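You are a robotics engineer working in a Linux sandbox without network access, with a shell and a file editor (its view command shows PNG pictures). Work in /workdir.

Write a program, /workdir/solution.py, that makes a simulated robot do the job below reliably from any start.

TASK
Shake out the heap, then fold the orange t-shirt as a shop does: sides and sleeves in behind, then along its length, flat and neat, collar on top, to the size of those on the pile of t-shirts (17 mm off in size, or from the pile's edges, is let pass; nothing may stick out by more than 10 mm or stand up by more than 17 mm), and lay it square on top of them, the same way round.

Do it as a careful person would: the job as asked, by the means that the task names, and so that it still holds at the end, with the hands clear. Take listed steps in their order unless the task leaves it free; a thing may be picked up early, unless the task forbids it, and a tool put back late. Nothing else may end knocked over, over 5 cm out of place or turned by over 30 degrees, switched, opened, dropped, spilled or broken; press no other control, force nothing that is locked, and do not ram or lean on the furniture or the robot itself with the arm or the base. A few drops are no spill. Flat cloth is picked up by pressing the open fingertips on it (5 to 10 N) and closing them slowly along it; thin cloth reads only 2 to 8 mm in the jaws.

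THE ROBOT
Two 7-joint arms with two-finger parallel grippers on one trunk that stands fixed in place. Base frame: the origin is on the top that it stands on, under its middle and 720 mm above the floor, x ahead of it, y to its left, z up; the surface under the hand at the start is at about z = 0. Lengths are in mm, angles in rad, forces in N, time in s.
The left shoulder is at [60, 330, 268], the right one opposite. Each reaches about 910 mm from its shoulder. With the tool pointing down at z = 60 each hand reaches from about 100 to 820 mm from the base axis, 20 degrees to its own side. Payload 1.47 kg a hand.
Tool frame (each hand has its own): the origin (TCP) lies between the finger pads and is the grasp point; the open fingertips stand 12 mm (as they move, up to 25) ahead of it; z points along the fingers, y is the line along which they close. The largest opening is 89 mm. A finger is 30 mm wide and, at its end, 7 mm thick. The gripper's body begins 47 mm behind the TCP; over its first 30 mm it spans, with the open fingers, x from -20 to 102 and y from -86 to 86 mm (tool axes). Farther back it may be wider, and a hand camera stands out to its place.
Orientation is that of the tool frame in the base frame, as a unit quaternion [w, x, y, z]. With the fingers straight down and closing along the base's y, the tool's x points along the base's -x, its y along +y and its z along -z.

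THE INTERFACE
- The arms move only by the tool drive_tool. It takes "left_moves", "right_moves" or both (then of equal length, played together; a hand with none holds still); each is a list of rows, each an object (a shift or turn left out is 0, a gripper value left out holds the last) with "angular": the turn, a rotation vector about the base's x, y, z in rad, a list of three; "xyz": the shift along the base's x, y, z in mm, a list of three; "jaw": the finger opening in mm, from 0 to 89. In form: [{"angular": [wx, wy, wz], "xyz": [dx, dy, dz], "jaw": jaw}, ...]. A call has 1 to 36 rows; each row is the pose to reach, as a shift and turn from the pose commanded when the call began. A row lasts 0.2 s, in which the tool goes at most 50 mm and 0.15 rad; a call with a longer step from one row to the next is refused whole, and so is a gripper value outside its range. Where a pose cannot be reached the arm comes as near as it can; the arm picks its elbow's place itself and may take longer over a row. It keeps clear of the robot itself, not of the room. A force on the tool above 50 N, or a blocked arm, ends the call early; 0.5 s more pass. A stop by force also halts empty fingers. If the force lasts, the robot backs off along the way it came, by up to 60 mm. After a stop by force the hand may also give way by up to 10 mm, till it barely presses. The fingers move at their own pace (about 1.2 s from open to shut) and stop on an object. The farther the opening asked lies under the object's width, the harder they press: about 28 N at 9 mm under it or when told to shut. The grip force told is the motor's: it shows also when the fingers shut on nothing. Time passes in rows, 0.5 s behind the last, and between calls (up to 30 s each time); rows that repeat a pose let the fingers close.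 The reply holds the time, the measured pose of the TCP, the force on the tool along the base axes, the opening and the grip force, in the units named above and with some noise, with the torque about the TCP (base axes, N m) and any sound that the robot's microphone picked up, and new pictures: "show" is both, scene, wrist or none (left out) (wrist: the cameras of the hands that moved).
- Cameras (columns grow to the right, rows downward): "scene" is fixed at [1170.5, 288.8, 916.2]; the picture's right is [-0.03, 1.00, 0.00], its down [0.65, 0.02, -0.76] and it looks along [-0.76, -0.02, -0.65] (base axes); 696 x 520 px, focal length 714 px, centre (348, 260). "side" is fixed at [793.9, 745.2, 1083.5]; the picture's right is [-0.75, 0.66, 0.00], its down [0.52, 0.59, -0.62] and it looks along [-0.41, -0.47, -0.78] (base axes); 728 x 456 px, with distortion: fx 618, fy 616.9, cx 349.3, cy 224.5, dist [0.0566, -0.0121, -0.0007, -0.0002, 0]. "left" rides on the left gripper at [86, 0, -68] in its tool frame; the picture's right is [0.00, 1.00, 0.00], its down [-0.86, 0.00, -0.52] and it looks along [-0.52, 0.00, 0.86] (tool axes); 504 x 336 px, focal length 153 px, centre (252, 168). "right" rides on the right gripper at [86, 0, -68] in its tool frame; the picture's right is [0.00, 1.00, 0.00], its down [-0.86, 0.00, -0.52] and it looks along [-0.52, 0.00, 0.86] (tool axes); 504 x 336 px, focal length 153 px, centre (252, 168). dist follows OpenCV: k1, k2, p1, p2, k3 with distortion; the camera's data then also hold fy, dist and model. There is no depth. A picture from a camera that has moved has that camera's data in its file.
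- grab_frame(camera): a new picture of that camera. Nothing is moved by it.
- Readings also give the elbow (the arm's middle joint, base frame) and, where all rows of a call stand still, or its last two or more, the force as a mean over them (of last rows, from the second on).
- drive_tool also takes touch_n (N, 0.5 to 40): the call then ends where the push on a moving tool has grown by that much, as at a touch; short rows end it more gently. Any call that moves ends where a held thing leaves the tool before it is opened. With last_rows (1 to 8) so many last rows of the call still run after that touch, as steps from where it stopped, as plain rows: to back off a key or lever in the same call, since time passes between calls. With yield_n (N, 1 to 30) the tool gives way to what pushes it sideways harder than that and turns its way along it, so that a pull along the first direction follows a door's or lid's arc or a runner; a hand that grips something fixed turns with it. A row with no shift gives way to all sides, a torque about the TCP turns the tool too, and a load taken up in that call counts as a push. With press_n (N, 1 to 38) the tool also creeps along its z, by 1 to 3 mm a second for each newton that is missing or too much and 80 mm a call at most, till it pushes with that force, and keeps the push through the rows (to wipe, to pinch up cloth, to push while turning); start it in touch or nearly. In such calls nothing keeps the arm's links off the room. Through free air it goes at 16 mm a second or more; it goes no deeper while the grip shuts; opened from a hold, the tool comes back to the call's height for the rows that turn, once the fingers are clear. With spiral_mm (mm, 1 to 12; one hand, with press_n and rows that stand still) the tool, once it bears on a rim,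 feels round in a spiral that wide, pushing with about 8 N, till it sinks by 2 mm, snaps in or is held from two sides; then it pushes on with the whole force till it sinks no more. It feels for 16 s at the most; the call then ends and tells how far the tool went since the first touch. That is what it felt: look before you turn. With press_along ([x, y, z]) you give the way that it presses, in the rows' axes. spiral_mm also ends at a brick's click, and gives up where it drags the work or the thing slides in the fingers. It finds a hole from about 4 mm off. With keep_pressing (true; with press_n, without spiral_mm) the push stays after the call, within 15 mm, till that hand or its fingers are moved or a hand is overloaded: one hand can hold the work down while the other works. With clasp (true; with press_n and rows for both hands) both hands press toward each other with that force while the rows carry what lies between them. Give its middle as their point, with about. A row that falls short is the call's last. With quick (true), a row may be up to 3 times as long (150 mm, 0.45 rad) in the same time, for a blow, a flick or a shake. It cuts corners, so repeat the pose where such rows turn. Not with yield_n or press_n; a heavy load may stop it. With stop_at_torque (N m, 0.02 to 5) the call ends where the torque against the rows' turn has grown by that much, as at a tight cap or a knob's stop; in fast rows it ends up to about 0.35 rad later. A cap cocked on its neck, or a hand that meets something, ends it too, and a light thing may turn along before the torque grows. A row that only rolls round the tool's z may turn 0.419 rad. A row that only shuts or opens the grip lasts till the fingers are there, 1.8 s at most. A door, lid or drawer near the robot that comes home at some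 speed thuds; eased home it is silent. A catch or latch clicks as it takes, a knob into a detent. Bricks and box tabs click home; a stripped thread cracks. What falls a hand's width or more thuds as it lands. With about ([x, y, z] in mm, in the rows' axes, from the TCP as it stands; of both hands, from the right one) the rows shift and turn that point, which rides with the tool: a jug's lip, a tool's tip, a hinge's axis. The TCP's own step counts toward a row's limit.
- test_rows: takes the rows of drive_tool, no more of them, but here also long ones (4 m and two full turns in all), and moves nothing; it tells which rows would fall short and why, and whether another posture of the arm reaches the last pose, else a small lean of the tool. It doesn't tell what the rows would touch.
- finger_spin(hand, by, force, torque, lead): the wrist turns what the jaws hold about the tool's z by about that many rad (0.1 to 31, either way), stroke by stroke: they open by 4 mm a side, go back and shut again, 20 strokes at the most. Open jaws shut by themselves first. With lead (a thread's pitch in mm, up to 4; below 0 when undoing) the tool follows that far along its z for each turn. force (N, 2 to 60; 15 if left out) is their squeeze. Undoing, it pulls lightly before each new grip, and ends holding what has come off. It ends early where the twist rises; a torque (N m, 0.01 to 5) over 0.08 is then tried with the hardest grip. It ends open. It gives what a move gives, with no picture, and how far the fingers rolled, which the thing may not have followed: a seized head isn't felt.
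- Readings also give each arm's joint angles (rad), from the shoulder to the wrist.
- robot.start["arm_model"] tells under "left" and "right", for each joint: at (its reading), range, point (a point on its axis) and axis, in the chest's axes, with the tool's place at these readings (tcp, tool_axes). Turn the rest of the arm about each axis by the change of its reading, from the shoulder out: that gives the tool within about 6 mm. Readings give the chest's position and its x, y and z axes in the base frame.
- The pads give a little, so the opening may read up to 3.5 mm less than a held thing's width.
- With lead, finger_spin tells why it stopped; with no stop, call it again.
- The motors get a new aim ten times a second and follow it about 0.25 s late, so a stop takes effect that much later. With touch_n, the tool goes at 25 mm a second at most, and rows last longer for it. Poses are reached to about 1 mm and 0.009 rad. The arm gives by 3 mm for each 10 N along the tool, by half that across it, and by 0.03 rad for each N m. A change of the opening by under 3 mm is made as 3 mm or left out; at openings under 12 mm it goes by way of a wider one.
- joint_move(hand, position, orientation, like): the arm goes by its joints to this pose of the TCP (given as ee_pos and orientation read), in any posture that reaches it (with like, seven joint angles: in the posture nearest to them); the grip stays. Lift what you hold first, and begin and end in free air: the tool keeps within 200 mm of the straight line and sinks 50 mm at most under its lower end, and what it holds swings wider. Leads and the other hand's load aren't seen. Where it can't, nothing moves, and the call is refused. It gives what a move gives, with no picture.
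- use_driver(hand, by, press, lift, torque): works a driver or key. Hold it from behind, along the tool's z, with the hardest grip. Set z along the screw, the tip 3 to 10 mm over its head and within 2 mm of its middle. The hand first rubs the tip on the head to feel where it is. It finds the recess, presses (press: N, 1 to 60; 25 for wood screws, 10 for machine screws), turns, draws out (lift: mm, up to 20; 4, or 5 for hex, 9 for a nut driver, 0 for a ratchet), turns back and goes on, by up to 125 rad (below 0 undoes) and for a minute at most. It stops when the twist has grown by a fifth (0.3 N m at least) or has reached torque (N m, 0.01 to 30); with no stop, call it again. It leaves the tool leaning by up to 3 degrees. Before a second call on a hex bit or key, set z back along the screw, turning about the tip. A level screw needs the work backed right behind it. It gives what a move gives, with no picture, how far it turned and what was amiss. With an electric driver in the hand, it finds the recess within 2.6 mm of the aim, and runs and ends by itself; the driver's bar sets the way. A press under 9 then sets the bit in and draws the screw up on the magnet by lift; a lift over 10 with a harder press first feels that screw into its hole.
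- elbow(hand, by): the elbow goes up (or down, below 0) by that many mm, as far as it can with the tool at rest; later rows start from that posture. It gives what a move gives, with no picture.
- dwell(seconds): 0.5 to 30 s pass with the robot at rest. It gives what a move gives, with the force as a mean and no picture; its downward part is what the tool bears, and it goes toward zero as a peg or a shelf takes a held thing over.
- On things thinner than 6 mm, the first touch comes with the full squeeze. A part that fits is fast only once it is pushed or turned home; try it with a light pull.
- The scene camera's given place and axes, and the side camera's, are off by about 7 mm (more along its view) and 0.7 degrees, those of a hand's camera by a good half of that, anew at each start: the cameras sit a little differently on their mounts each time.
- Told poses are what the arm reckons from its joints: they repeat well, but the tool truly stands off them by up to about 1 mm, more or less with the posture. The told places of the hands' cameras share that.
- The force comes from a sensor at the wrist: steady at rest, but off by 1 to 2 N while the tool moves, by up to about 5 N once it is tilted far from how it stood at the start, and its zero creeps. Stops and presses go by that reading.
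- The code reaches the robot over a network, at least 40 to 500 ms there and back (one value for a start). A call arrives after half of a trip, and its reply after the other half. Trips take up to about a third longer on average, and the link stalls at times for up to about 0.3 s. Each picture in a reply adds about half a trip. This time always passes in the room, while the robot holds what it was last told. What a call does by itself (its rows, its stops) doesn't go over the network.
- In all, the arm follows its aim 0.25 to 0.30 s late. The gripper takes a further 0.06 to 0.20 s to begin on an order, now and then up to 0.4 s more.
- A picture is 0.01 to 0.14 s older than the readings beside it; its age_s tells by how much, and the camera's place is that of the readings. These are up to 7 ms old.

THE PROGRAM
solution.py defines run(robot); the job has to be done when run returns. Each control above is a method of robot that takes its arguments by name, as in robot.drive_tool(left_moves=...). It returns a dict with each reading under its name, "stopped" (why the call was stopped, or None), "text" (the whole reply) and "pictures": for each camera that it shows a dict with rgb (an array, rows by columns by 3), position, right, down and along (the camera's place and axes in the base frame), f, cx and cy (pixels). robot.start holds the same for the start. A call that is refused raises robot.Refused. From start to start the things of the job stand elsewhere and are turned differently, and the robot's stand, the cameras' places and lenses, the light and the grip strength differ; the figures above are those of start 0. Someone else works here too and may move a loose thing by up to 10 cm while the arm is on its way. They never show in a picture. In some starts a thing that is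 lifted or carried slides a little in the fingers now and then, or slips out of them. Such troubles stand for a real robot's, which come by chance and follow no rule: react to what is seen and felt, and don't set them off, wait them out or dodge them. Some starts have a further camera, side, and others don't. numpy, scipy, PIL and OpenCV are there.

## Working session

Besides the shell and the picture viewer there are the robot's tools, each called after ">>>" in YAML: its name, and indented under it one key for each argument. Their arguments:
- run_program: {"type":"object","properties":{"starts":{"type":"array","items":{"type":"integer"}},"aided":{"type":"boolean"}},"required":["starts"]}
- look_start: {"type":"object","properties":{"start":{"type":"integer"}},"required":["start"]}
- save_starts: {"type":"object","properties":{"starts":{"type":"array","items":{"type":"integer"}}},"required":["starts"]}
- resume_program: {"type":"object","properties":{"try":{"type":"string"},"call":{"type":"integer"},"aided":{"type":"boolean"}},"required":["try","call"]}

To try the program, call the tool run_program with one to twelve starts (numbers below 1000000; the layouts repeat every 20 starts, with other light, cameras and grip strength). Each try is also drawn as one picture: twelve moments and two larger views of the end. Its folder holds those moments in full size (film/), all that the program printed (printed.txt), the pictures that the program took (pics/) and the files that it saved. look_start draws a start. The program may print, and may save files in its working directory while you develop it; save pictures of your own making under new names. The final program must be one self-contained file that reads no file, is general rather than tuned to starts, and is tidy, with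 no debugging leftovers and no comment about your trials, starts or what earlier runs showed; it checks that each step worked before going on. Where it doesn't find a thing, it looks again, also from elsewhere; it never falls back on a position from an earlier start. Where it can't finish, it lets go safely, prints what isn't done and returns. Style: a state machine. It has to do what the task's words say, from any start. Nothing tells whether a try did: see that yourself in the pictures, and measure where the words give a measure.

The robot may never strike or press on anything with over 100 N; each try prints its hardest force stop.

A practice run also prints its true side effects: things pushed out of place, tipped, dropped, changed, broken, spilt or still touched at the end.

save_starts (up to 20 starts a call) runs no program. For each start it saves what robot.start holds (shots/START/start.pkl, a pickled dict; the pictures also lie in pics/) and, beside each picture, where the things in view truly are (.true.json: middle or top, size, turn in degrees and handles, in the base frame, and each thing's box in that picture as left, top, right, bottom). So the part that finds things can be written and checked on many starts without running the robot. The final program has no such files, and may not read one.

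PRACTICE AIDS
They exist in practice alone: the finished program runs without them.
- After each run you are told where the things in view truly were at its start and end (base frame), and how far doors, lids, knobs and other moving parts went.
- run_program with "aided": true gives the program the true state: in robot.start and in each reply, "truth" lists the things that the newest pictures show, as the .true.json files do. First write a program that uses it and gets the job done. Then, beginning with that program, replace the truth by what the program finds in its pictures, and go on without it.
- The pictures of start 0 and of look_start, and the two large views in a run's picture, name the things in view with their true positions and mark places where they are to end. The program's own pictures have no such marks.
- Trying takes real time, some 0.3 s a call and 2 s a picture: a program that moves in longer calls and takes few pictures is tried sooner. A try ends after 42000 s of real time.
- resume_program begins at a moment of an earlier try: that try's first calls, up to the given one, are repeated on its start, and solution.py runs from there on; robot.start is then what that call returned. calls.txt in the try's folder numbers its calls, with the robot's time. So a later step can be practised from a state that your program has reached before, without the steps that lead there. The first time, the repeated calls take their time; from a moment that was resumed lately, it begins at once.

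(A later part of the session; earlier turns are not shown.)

```bash
cd /workdir; cat src/b_arm.py src/c_plan.py
```

```text
# ---------------------------------------------------------------- the arms' shape and reach

# (link, from, to, radius) with all joints at zero; from the shoulder, y toward the robot's middle
LINK_CAPSULES = [
    (0, (0, 0, -225), (0, 0, -110), 72), (1, (0, 0, -60), (0, 0, -60), 62), (1, (0, -12, 0), (0, 30, 0), 62),
    (2, (0, 76, 0), (0, 70, 95), 60), (2, (0, 30, 130), (0, 0, 190), 60),
    (3, (10, 0, 245), (52, 0, 293), 45),
    (4, (52, -62, 293), (-15, -55, 365), 40), (4, (-25, -15, 410), (-25, 0, 460), 42),
    (5, (-25, -20, 500), (-25, -58, 545), 38), (5, (-25, -68, 590), (-25, -66, 635), 38),
    (6, (-25, 0, 635), (-60, 0, 630), 44), (6, (-101, 0, 622), (-101, 0, 735), 45)]
# (centre in the tool frame, radius), with the fingers half open
HAND_BALLS = [((0, 22, -85), 42), ((0, -22, -85), 42), ((-26, 0, -92), 28), ((48, 0, -100), 26), ((81, 0, -76), 26),
              ((0, 46, -45), 24), ((0, -46, -45), 24), ((0, 16, 6), 17), ((0, -16, 6), 17)]
POST_BALLS = ([((0, 0, 15), 46)] + [((x, 0, 60), 38) for x in (18, -30, -85)]
              + [((-48, 0, z), 26) for z in range(100, 900, 40)])
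JOINT_MM = 200.0     # what a radian of room at a joint's limit counts as, in mm of clearance


def rotation_vectors(matrices):
    return Rotation.from_matrix(matrices.reshape(-1, 3, 3)).as_rotvec().reshape(matrices.shape[:-1])


def rotation_matrices(vectors):
    return Rotation.from_rotvec(vectors.reshape(-1, 3)).as_matrix().reshape(vectors.shape + (3,))


def ball_gap(centres, radii, others, other_radii):
    """The smallest gap between two sets of balls; leading axes are broadcast."""
    a, b = centres.astype(np.float32), others.astype(np.float32)
    a = np.concatenate([-2 * a, np.einsum("...i,...i", a, a)[..., None] + 1, np.ones_like(a[..., :1])], -1)
    b = np.concatenate([b, np.ones_like(b[..., :1]), np.einsum("...i,...i", b, b)[..., None]], -1)
    gaps = np.sqrt(a @ np.ascontiguousarray(np.swapaxes(b, -1, -2)))
    gaps -= (radii[:, None] + other_radii).astype(np.float32)
    return gaps.reshape(gaps.shape[:-2] + (-1,)).min(-1).astype(float)


class Arm:
    """Kinematics of one arm for many postures at once."""

    def __init__(self, start, hand):
        model, chest = start["arm_model"][hand], np.array(start["chest position"], float)
        axes = np.array(start["chest axes"], float)
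        self.limits = np.array(model["range"], float)
        self._set(np.array(model["point"]) @ axes + chest, np.array(model["axis"]) @ axes,
                  np.array(model["tcp"]) @ axes + chest, (np.array(model["tool_axes"]) @ axes).T)
        turns, shifts = self._links(-np.array([model["at"]], float))
        self._set(*(part[0] for part in self._geometry(turns, shifts)))
        self.shoulder = self.points[0]
        inward = np.array([1, -np.sign(self.shoulder[1]), 1])
        balls = []
        for link, a, b, radius in LINK_CAPSULES:
            count = int(np.ceil(length(np.subtract(b, a)) / (1.3 * radius))) + 1
            balls += [(link, self.shoulder + p * inward, radius) for p in np.linspace(a, b, count)]
        balls += [(7, self.tcp + self.tool @ centre, radius) for centre, radius in HAND_BALLS]
        self.ball_link, self.ball_centre, self.radii = (np.array(part) for part in zip(*balls))
        self.is_finger = np.arange(len(balls)) >= len(balls) - 2

    def _set(self, points, axes, tcp, tool):
        self.points, self.axes, self.tcp = points, unit(axes), tcp
        self.tool = Rotation.from_matrix(tool).as_matrix()
        self.cross = np.cross(np.eye(3)[None], self.axes[:, None])

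    def _links(self, q):
        turns, shifts = np.empty((len(q), 8, 3, 3)), np.zeros((len(q), 8, 3))
        turns[:, 0] = np.eye(3)
        own = (np.eye(3) + np.sin(q)[..., None, None] * self.cross
               + (1 - np.cos(q))[..., None, None] * (self.cross @ self.cross))
        for i in range(7):
            turns[:, i + 1] = turns[:, i] @ own[:, i]
            shifts[:, i + 1] = shifts[:, i] + (turns[:, i] - turns[:, i + 1]) @ self.points[i]
        return turns, shifts

    def _geometry(self, turns, shifts):
        points = np.einsum("nkij,kj->nki", turns[:, :7], self.points) + shifts[:, :7]
        axes = np.einsum("nkij,kj->nki", turns[:, :7], self.axes)
        return points, axes, turns[:, 7] @ self.tcp + shifts[:, 7], turns[:, 7] @ self.tool

    def pose(self, q):
        return self._geometry(*self._links(q))[2:]

    def balls(self, q):
        turns, shifts = self._links(q.reshape(-1, 7))
        centres = np.concatenate([self.ball_centre[self.ball_link == link] @ np.swapaxes(turns[:, link], 1, 2)
                                  + shifts[:, link, None] for link in range(8)], 1)
        return centres.reshape(q.shape[:-1] + centres.shape[1:])

    def step(self, q, position, turn, rounds=3):
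        """The postures that the controller reaches from q, and by how many mm they miss."""
        for i in range(rounds + 1):
            points, axes, tcp, tool = self._geometry(*self._links(q))
            miss = turn @ np.swapaxes(tool, 1, 2)
            error = np.concatenate([(position - tcp) / 1000, np.stack(
                [miss[:, 2, 1] - miss[:, 1, 2], miss[:, 0, 2] - miss[:, 2, 0], miss[:, 1, 0] - miss[:, 0, 1]], 1) / 2], 1)
            if i == rounds:
                return q, 1000 * length(error[:, :3]) + 150 * length(error[:, 3:])
            jacobian = np.concatenate([np.cross(axes, tcp[:, None] - points) / 1000, axes], 2)
            gram = np.swapaxes(jacobian, 1, 2) @ jacobian + 1e-4 * np.eye(6)
            change = (jacobian @ np.linalg.solve(gram, error[..., None]))[..., 0]
            q = q + change * np.minimum(1, 0.6 / np.maximum(np.abs(change).max(1, keepdims=True), 1e-9))

    def posture(self, position, turn):
        """Elbow-up postures with the arm in one upright plane, and by how many mm they miss."""
        upper, fore, hand = np.diff([self.points[1], self.points[3], self.points[5], self.tcp], axis=0)[:, ::2]
        wrist = position - turn[:, :, 2] * hand[1] - self.shoulder
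        azimuth = heading(wrist)
        lean = np.arctan2((turn[:, :2, 2] * direction(azimuth)).sum(1), -turn[:, 2, 2])
        out, up = length(wrist[:, :2]) + hand[0] * np.cos(lean), wrist[:, 2] + hand[0] * np.sin(lean)
        a, b = length(upper), length(fore)
        bend = np.arccos(np.clip((out ** 2 + up ** 2 - a * a - b * b) / (2 * a * b), -0.95, 0.99))
        q = np.zeros((len(position), 7))
        q[:, 0] = azimuth * self.axes[0, 2]
        q[:, 1] = np.arctan2(out, up) - np.arctan2(b * np.sin(bend), a + b * np.cos(bend)) - np.arctan2(*upper)
        q[:, 3] = bend + np.arctan2(*upper) - np.arctan2(*fore)
        q[:, 5] = np.pi - lean - q[:, 1] - q[:, 3]
        roll = np.swapaxes(self.pose(q)[1], 1, 2) @ turn
        q[:, 6] = heading(roll[:, :2, 0]) * (self.axes[6] @ self.tool[:, 2])
        return self.step(q, position, turn, 4)

    def follow(self, positions, turns):
        """The postures along paths (paths by steps by ...), and by how many mm they miss."""
        reached = [self.posture(positions[:, 0], turns[:, 0])]
        for i in range(1, positions.shape[1]):
            reached.append(self.step(reached[-1][0], positions[:, i], turns[:, i]))
        return (np.stack(part, 1) for part in zip(*reached))

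    def joint_room(self, q):
        """Room to the joints' limits and to the stretched elbow, in mm of clearance."""
        room = np.minimum(q - self.limits[:, 0], self.limits[:, 1] - q).min(-1)
        return JOINT_MM * np.minimum(room, q[..., 3] - 0.6)

    def self_gap(self, balls):
        near, far = self.ball_link <= 2, self.ball_link >= 6
        return ball_gap(balls[..., near, :], self.radii[near], balls[..., far, :], self.radii[far])


# ---------------------------------------------------------------- planning of hand paths
# A track is an array of keys, each [x, y of the fingertips, height of their lowest corner, heading of the closing
# line, lean of the fingers along that line and across it, 1 where the hand may lean any way, opening of the jaws].

TIP = 25.0               # from the TCP to the half-shut fingertips
FINGER_WIDTH, FINGER_THICKNESS = 30.0, 7.0
MOST_PITCH = 0.55
FURNITURE_TOP = 325.0    # the arms stay above this wherever the floor is not seen beside the table
SAFE = 0.0               # margins are in mm beyond the clearance that is asked for
COMFORT, AMPLE = 14.0, 25.0
TIGHTEST = -8.0          # the least margin with which a path is still taken; the balls are then just apart
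CROSSING = 30.0          # how far the right hand may be to the left of the left one at no cost
# how far a hand may be turned, leant and pitched away from its track, to gain room
TAKING_PLAY, CARRYING_PLAY, DROPPING_PLAY = (0.5, 0.0, 0.5), (0.7, 0.8, 0.6), (0.5, 0.35, 0.5)


def other_hand(hand):
    return HANDS[1 - HANDS.index(hand)]


def worth(margin):
    """Clearance is worth having up to a point, and lacking it costs dearly."""
    return np.where(margin < SAFE, 3 * margin - 10 - 100 * (margin < TIGHTEST), 0.6 * np.minimum(margin, AMPLE))


def key(xy, z, closing, lean=0.0, pitch=0.0, free=0.0, opening=0.0):
    xy = np.asarray(xy, float)
    return np.stack(np.broadcast_arrays(xy[..., 0], xy[..., 1], z, closing, lean, pitch, free, opening), -1).astype(float)


def track(*keys):
    return np.stack(np.broadcast_arrays(*keys), -2)


def raised(keys, by):
    return keys + by * np.eye(8)[2]


def opened(keys, opening):
    return keys + (opening - keys[..., 7:]) * np.eye(8)[7]


def turned(keys, by):
    """The same fingertip path and lean with the hand turned about the upright."""
    by = np.asarray(by)[..., None]
    keys = keys + by * np.eye(8)[3]
    keys[..., 4:6] = keys[..., 4:6] * np.cos(by) - left_of(keys[..., 4:6]) * np.sin(by)
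    return keys


def subdivide(keys, counts):
    parts = [keys[..., i, None, :] + (keys[..., i + 1, None, :] - keys[..., i, None, :])
             * (np.arange(1, n + 1) / n)[:, None] for i, n in enumerate(counts) if n]
    return np.concatenate([keys[..., :1, :]] + parts, -2)


def steps_between(keys, mm=80.0, rad=0.35):
    """Into how many steps each leg is cut for checking; legs that hardly move are left out."""
    change = np.diff(keys, axis=-2)
    need = np.maximum(length(change[..., :3]) / mm, length(change[..., 3:6]) / rad)
    return np.ceil(need.max(tuple(range(need.ndim - 1))) - 0.15).astype(int)


def corner_drop(turns, opening):
    """How far the lowest corner of the fingertips lies under their middle."""
    return np.abs(turns[..., 2, 0]) * FINGER_WIDTH / 2 + np.abs(turns[..., 2, 1]) * (opening / 2 + FINGER_THICKNESS)


def tool_poses(arm, keys):
    """TCP positions and orientations for keys, leaning as far as the arm's reach asks for."""
    offset = keys[..., :2] - arm.shoulder[:2]
    radial, closing = unit(offset), direction(keys[..., 3])
    across = left_of(closing)
    wished = keys[..., 4:5] * closing + keys[..., 5:6] * across
    leans = np.linspace(-0.9, 1.2, 43)
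    out = length(offset)[..., None] - 272 * np.sin(leans) - 76 * np.cos(leans)
    up = keys[..., 2:3] + 272 * np.cos(leans) - 76 * np.sin(leans) - arm.shoulder[2]
    span = np.hypot(out, up)
    extra = leans - (wished * radial).sum(-1, keepdims=True)
    strain = np.maximum(np.maximum(span - 615, 195 - span), np.maximum(130 - out, 0)) + 25 * np.abs(extra)
    weight = np.exp(strain.min(-1, keepdims=True) - strain)
    need = (weight * extra).sum(-1) / weight.sum(-1)
    share = (radial * across).sum(-1)
    pitch = np.clip(need * share / np.maximum(share ** 2, 0.3), -MOST_PITCH - keys[..., 5], MOST_PITCH - keys[..., 5])
    free = keys[..., 6:7]
    lean = wished + (1 - free) * pitch[..., None] * across + free * need[..., None] * radial
    upright = np.stack([at_height(across, 0), at_height(closing, 0), np.broadcast_to(-UP, keys[..., :3].shape)], -1)
    turns = rotation_matrices(at_height(-left_of(lean), 0)) @ upright
    return keys[..., :3] - TIP * turns[..., 2] + corner_drop(turns, keys[..., 7])[..., None] * UP, turns


def leaning_apart(tracks):
    """Hands that work close together point at each other a little, which keeps the wrists apart."""
    tracks = [t.copy() for t in tracks]
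    for own, other in itertools.permutations(tracks, 2):
        toward = other[..., :2] - own[..., :2]
        lean = np.clip((200 - length(toward)) / 300, 0, 0.25)
        own[..., 5] += lean * (unit(toward) * left_of(direction(own[..., 3]))).sum(-1)
    return tracks


@dataclass
class Plan:
    """The track of each hand that works, and the postures in which both arms begin."""
    keys: dict
    starts: dict
    margin: float
    cost: float

    @property
    def score(self):
        return worth(self.margin) - self.cost

    @property
    def lack(self):
        """How far the score falls short of a comfortable plan's."""
        return np.clip(3 - self.score, 0, 100)

    @property
    def promise(self):
        """The score to be hoped for once the hands have been leant out of the way."""
        return min(self.margin, AMPLE) / 2 + 2 * min(self.margin + 50, 0) - self.cost


class Planner:
    """Rates paths by their clearance from the room, the pile and the robot itself."""

    def __init__(self, start):
        self.arms = {hand: Arm(start, hand) for hand in HANDS}
        self.post = np.array([c for c, _ in POST_BALLS], float), np.array([r for _, r in POST_BALLS], float)
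        self.room = None
        self.pile = None
        self.chance, self.doubt = np.random.default_rng(0), 0.0    # doubt blurs the costs, so that a retry goes another way
        self.rests = {hand: self._rest_postures(hand) for hand in HANDS}

    def clearance(self, hand, q):
        """The margins of each posture, one for each kind of obstacle, and the arm's balls."""
        arm = self.arms[hand]
        balls = arm.balls(q)
        moving = arm.ball_link >= 2
        centres, radii, finger = balls[..., moving, :], arm.radii[moving], arm.is_finger[moving]
        bottom = centres[..., 2] - radii
        gaps = [arm.joint_room(q) - 6, arm.self_gap(balls) - 15, ball_gap(centres, radii, *self.post) - 12,
                np.where(finger, np.inf, 2 * bottom - 4).min(-1)]
        if self.room is not None:
            beside, above = self.room.furniture_distance(centres), centres[..., 2] - FURNITURE_TOP
            gap = np.hypot(np.maximum(beside, 0), np.maximum(above, 0)) + np.minimum(np.maximum(beside, above), 0)
            gaps.append((gap - radii - np.where(arm.ball_link[moving] > 2, 10, 14)).min(-1))
        if self.pile is not None:
            gap = np.maximum(self.pile.distance(centres) - radii, bottom - self.pile.top)
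            gaps.append(np.where(finger, 4 * gap + 40, 2 * gap - 4).min(-1))
        return np.stack(gaps, -1), balls

    def between_arms(self, balls):
        return ball_gap(balls["left"], self.arms["left"].radii, balls["right"], self.arms["right"].radii) - 10

    def rate(self, hand, keys, counts):
        """Margins (by path, step and kind), first postures and balls for a batch of one hand's tracks."""
        postures, miss = self.arms[hand].follow(*tool_poses(self.arms[hand], subdivide(keys, counts)))
        margins, balls = self.clearance(hand, postures)
        return np.concatenate([margins, AMPLE + 5 - 10 * miss[..., None]], -1), postures[:, 0], balls

    def options(self, tracks, turns=(0.0, np.pi), orders=None):
        """All plans for each of a batch of jobs; tracks holds one or two arrays (jobs by keys by 8).

        The hands may swap tracks, and each may be turned by any of turns.
        """
        tracks, jobs = leaning_apart(tracks), len(tracks[0])
        counts = steps_between(np.array(tracks))
        variants = [np.concatenate([turned(t, turn) for turn in turns]) for t in tracks]
        found = [[] for _ in range(jobs)]
        for hands in orders or itertools.permutations(HANDS, len(tracks)):
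            rated = {hand: (keys, *self.rate(hand, keys, counts)) for hand, keys in zip(hands, variants)}
            for choice in itertools.product(range(len(turns)), repeat=len(hands)):
                keys, margins, starts, balls = ({hand: rated[hand][part][c * jobs:(c + 1) * jobs] for hand, c in zip(hands, choice)}
                                                for part in range(4))
                cost = sum(0.5 * np.abs(starts[hand][:, 6]) + 12 * abs(wrap(turns[c], np.pi)) for hand, c in zip(hands, choice))
                cost = cost + self.doubt * self.chance.random(jobs)
                if len(hands) == 2:
                    gap = self.between_arms(balls).min(-1)
                    cost += np.maximum((keys["right"] - keys["left"])[..., 1].max(-1) - CROSSING, 0)
                else:
                    idle = other_hand(hands[0])
                    gaps = self.between_arms({**balls, idle: self.arms[idle].balls(self.rests[idle])[:, None, None]}).min(-1)
                    rest = np.argmax(np.minimum(gaps, 2 * AMPLE), 0)
                    gap, starts[idle] = gaps[rest, np.arange(jobs)], self.rests[idle][rest]
                margin = np.min([gap] + [m.min((1, 2)) for m in margins.values()], 0)
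                for job in range(jobs):
                    found[job].append(Plan({hand: k[job] for hand, k in keys.items()},
                                           {hand: q[job] for hand, q in starts.items()}, margin[job], cost[job]))
        return found

    def promises(self, tracks, **freedom):
        """For each of a batch of jobs, what its best plan promises."""
        return np.array([max(plan.promise for plan in plans) for first in range(0, len(tracks[0]), 18)
                         for plans in self.options([t[first:first + 18] for t in tracks], **freedom)])

    def ease(self, plan):
        """Turns and leans the hands, key by key, as little as gives their tracks room."""
        hands, keys = list(plan.keys), np.array(list(plan.keys.values()))
        last = keys.shape[1] - 7
        phase = np.clip(np.arange(keys.shape[1]) - 3, 0, last)
        spread = np.array([TAKING_PLAY] + [CARRYING_PLAY] * (last - 1) + [DROPPING_PLAY])
        counts = steps_between(keys)
        counts[3:-3] = np.maximum(counts[3:-3], 3)
        resting = {hand: self.arms[hand].balls(q) for hand, q in plan.starts.items()}

        def try_out(xs):
            change = (np.tanh(xs).reshape(len(xs), len(hands), -1, 3) * spread)[:, :, phase]
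            eased = turned(keys, change[..., 0])
            eased[..., 4:6] += change[..., 1:]
            rated = [self.rate(hand, eased[:, i], counts) for i, hand in enumerate(hands)]
            gaps = self.between_arms({**resting, **{hand: r[2] for hand, r in zip(hands, rated)}})
            margins = np.concatenate([gaps] + [r[0].reshape(len(xs), -1) for r in rated], 1)
            lack = np.maximum(COMFORT - margins, 0)
            return np.concatenate([lack * (1 + np.minimum(lack, 30) / 10), 6 * xs], 1), eased

        def slopes(x):
            misses = try_out(x + 0.05 * np.eye(len(x) + 1, len(x)))[0]
            return (misses[:-1] - misses[-1]).T / 0.05

        x = least_squares(lambda x: try_out(x[None])[0][0], np.zeros(len(hands) * spread.size), slopes, max_nfev=12, ftol=0.02).x
        return self.checked(replace(plan, keys=dict(zip(hands, try_out(x[None])[1][0])), cost=plan.cost + np.tanh(x) @ np.tanh(x)))

    def checked(self, plan):
        """The plan with its margin found in small steps."""
        counts = steps_between(np.array(list(plan.keys.values())), 30.0, 0.13)
        balls, starts, margins = {hand: self.arms[hand].balls(q) for hand, q in plan.starts.items()}, dict(plan.starts), []
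        for hand, keys in plan.keys.items():
            own, (starts[hand],), balls[hand] = self.rate(hand, keys[None], counts)
            margins.append(own.min())
        return Plan(plan.keys, starts, min(self.between_arms(balls).min(), *margins), plan.cost)

    def best_plan(self, jobs, costs=0.0, tries=4, **freedom):
        """The best plan for any of several jobs, each a list of tracks; and that job's number."""
        plans = []
        options = self.options([np.array(role) for role in zip(*jobs)], **freedom)
        for number, cost in enumerate(np.broadcast_to(costs, len(jobs))):
            plans += [(replace(plan, cost=plan.cost + cost), number) for plan in options[number]]
        plan, number = max(plans, key=lambda entry: entry[0].score)
        best = self.checked(plan), number
        for plan, number in sorted(plans, key=lambda entry: -entry[0].promise)[:tries]:
            if best[0].score < worth(COMFORT) - plan.cost - 6:
                best = max(best, (self.ease(plan), number), key=lambda entry: entry[0].score)
        return best

    def best_of_many(self, jobs, costs, **freedom):
        """The same for so many jobs that only the most promising ones are looked into."""
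        few = np.argsort(costs - self.promises([np.array(role) for role in zip(*jobs)], **freedom))[:6]
        plan, number = self.best_plan([jobs[i] for i in few], costs[few], **freedom)
        return plan, few[number]

    def foot_distance(self, points):
        """How far points on the table are from where the robot stands on it."""
        feet = [(arm.shoulder[:2], 66) for arm in self.arms.values()] + [(np.array([5.0, 0.0]), 50)]
        return np.min([length(points - centre) - radius for centre, radius in feet], 0)

    def posture(self, hand, keys):
        return self.arms[hand].posture(*tool_poses(self.arms[hand], keys))[0]

    def lookout(self, hand, radius=380, inward=0.2, z=440, turn=0.3, pitch=0.4):
        """A high pose from which the hand's camera overlooks the table."""
        shoulder = self.arms[hand].shoulder[:2]
        side = -np.sign(shoulder[1])
        return key(shoulder + radius * direction(side * inward), z, side * (inward + turn) - np.pi / 2, pitch=pitch, free=1)

    def _rest_postures(self, hand):
        return self.posture(hand, np.array([self.lookout(hand), self.lookout(hand, 380, -0.45, 450, 0.9, 0.3),
                                            self.lookout(hand, 270, -0.1, 560, 0.3, 0.2), self.lookout(hand, 420, -1.1, 480, 0.9, 0.3)]))

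    def _straight_margins(self, hand, starts, ends, other):
        """The margins of moves by the joints, while the other arm stands in the posture other."""
        postures, idle = np.linspace(starts, ends, 14, axis=1), other_hand(hand)
        margins, balls = self.clearance(hand, postures)
        heights = self.arms[hand].pose(postures.reshape(-1, 7))[0][:, 2].reshape(len(postures), -1)
        margins = np.minimum(margins.min(-1), self.between_arms({hand: balls, idle: self.arms[idle].balls(other)}))
        return np.minimum(margins.min(1), heights.min(1) - np.minimum(heights[:, [0, -1]].min(1), 170) + 35), margins[:, 0]

    def _way(self, hand, start, end, other, bends):
        """The margin and the postures of one arm's way: straight, or by the best of so many bends."""
        (margin,), (first,) = self._straight_margins(hand, start[None], end[None], other)
        way = [end]
        if bends and margin < AMPLE / 2:
            vias = start + (end - start) * self.chance.random((bends, 7)) + self.chance.normal(0, 0.25, (bends, 7))
            margins = np.minimum(self._straight_margins(hand, np.tile(start, (bends, 1)), vias, other)[0],
                                 self._straight_margins(hand, vias, np.tile(end, (bends, 1)), other)[0])
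            margins[self.arms[hand].pose(vias)[0][:, 2] < 150] = -np.inf
            if margins.max() > margin + 3:
                margin, way = margins.max(), [vias[margins.argmax()], end]
        return margin - min(first, 0), way

    def route(self, now, goals):
        """Legs (hand, posture) that take the arms, one at a time, to their goals; and the route's margin."""
        known, best = {}, (-np.inf, None, None)
        for bends, detours in itertools.product((0, 40), sorted(itertools.product(range(5), repeat=2), key=np.count_nonzero)):
            for first, then in itertools.product(itertools.permutations(HANDS), repeat=2):
                steps = [(hand, self.rests[hand][i - 1]) for hand, i in zip(first, detours) if i]
                state, legs, margin = dict(now), [], AMPLE
                for hand, end in steps + [(hand, goals[hand]) for hand in then]:
                    if np.abs(end - state[hand]).max() > 0.03:
                        name = hand, bends, np.array([state["left"], state["right"], end]).tobytes()
                        known[name] = known.get(name) or self._way(hand, state[hand], end, state[other_hand(hand)], bends)
                        margin, state[hand] = min(margin, known[name][0]), end
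                        legs += [(hand, posture) for posture in known[name][1]]
                best = max(best, (worth(margin) - 4 * len(legs), margin, legs), key=lambda route: route[0])
            if best[1] > (SAFE if bends else AMPLE / 2):
                break
        return best[2], best[1]
```

```bash
cd /workdir; cat dev/replay.py; cat /tmp/rp.py; sed -n 1,200p dev/xlib.py | head -60; ls dev; cat dev/build.sh; cat dev/trace.py 2>/dev/null | head -120
```

```text
"""rebuilds the planner of a run from its pictures"""
import sys; sys.path.insert(0,'/workdir/dev')
from env import *; exec(source('abcdefgh'))
exec(open('/workdir/dev/whyhook.py').read())
import strip
def view_of(f):
    p=strip.load(f); p['rgb']=p['rgb'][...,::-1]; return f.split('_')[-1][:-4],View(p)
def patch_of(f):
    o=np.load(f)['outline']; ch=Chart(o.mean(0),480,1.5); m=cv2.fillPoly(np.zeros(ch.points.shape[:2],'u1'),[np.round((o-ch.corner)/1.5).astype('i4')],1)
    p=ch.blob(m); p.print_mask=m*0>0; return p
class Run:
    def __init__(s,d):
        s.d=d; s.E,s.F=strip.picfiles(d); s.P=Planner(s.E[0]['r']); s.V=[view_of(g[0]) for n,g in list(s.F.items())[1:9]]
        s.P.room=Room(s.V); b=[eval(t[10:]) for n,t in s.said('square_up')][1]
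        s.pile=Box(np.array(b['origin']),np.radians(b['angle']),np.array(b['size']),42.); s.P.pile=Box(s.pile.origin,s.pile.angle,s.pile.size+20,42.)
    def said(s,w): return [(e['n'],e['text']) for e in s.E if e['call']=='say' and e['text'].startswith(w)]
    def joints(s,n):
        r=[e['r'] for e in s.E if e['call']!='say' and e['n']<=n and 'left_joint angles' in e['r']][-1]
        return {h:np.array(r[h+'_joint angles']) for h in HANDS}
    def patch(s,n): return patch_of(f'{s.d}/patch{n:03d}.npz')
    def frame(s,w,i=-1):
        n,t=s.said(w)[i]; b=eval(t[len(w)+1:]); return n,Body(np.array(b['origin']),np.radians(b['angle']),b['width'],b['reach'])
exec(open('/workdir/dev/chl.py').read())
for s in sys.argv[1:]:
    s,up=s.split(':'); d=f'runs/{s}'; P=setup(d); R=Run(d); n,t=[x for x in R.said('STATE spread')][0]; z=[f for f in sorted(glob.glob(d+'/patch*.npz')) if int(f[-7:-4])<=n][-1]
    p=patch_of(z); hem=find_hems(p)[0]; grips=hem.world(hem_grips(p,hem)); pr=[t for m,t in R.said('LOOK') if m<=n][-1].split()[-1]
    t=time.time(); pl=Places(P); F,plan=pl.plan_spreading(grips,hem.angle,up=='u')
    print('==',s,'print',pr,'hem',np.round(hem.origin),round(np.degrees(hem.angle)),'->',np.round(F.origin),round(np.degrees(F.angle)),plan and why(P,plan),f'{time.time()-t:.0f}s',flush=True)
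    print('     lacks',[round(pl._lack_at_side(F,o)) for o in(1,-1)],np.round(pl.plan_length_fold(F,grid([0.],[62.,-62]))[:2]),flush=True)
# ======== experiment helpers
def truth_of(job,cams=('scene','left','right')):
    for c in cams:
        r=job.hands.robot.grab_frame(camera=c)
        for t in r.get('truth') or []:
            if t['name'].startswith('orange'): return t
def report(job,tag,F,t=None):
    t=t or truth_of(job)
    if t is None: job.hands.robot.say('TRUE',tag,'none'); return None
    P=np.array(t['own_corners']+[t['neck']],float); L=np.column_stack([F.local(P),P[:,2]])
    L=np.vstack([L[:2][np.argsort(-L[:2,1])],L[2:4][np.argsort(-L[2:4,1])],L[4:]])
    job.hands.robot.say('TRUE',tag,np.round(L).astype(int).tolist(),'top',t['top_z'],'open',t['lies_open']); return L
def true_body(t):
    P=np.array(t['own_corners'],float)[:,:2]; o=P[:2].mean(0); n=np.array(t['neck'],float)[:2]
    return Body(o,heading(n-o),length(P[0]-P[1]),length(n-o)+20)
def true_tips(t,F):
    L=F.local(np.array(t['own_corners'],float)[2:]); return dict(zip(SIDES,L[np.argsort(-L[:,1])]))
build.sh
calls.py
caps.py
chl.py
e0.py
e1.py
e2.py
e3.py
ed.py
ends.py
endv.py
env.py
geo.py
head.py
heap_heap.npy
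kin.py
layouts.json
layouts.py
lib0.py
logwrap.py
mock.py
mont.py
plot.py
pt.py
replay.py
says.py
seq.py
showlog.py
sol007.py
sol013.py
sol017.py
src007
stereo.py
strip.py
study.py
trace.py
whyhook.py
x1.py
x2.py
x3.py
x4.py
x5.py
x6.py
xlib.py
xtra.py
#!/bin/sh
# build.sh out [extra files]
out=$1; shift
cat /workdir/dev/head.py /workdir/src/?_*.py /workdir/dev/logwrap.py /workdir/dev/whyhook.py /workdir/dev/trace.py "$@" > $out

# ======== development only
import sys as _sys
def _trace(robot):
    say=robot.say
    r1=lambda v:np.round(v,1).tolist() if not isinstance(v,str) else v
    def wrap_state(name):
        f=getattr(Job,name)
        def g(self):
            say('STATE',name,'t',self.hands.reading.get('t'),'real',round(_time.time()-robot._t))
            if _time.time()-robot._t>LIMIT and name not in('check',): say('out of time'); return 'done'
            try: return f(self)
            except Setback as e: say('SETBACK',name,e); raise
        setattr(Job,name,g)
    for n in STATES: wrap_state(n)
    take=Handling.take
    def take2(self,plan,patch,*a,**k):
        say('PLAN',why(self.hands.planner,plan),'from',[np.round(t[3,:2]).tolist() for t in plan.keys.values()],'to',[np.round(t[-4,:2]).tolist() for t in plan.keys.values()],'lean/pitch',[np.round(t[[3,-4],4:6],2).ravel().tolist() for t in plan.keys.values()])
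        return take(self,plan,patch,*a,**k)
    Handling.take=take2
    look=Job.look_at_shirt
    def look2(self,*a,**k):
        p=look(self,*a,**k); np.savez_compressed(f'patch{robot._n:03d}.npz',outline=p.outline,z=k.get('z',3.))
        say('LOOK area',round(p.area),'print',round(p.print_area)); return p
    Job.look_at_shirt=look2
    for name in('fit_body','fit_strip','square_up'):
        def mk(name,f):
            def g(*a,**k):
                b=f(*a,**k); say(name,{n:r1(np.degrees(v) if n=='angle' else v) for n,v in vars(b).items()}); return b
            return g
        globals()[name]=mk(name,globals()[name])
STATES=['survey','find_again','inspect','shake_out','spread','fold_sides','fold_length','stack','check']
LIMIT=11000
def variant(s): pass
def run(robot):
    robot=Logged(robot); variant(start_no()); _trace(robot)
    Job(robot).run()
```

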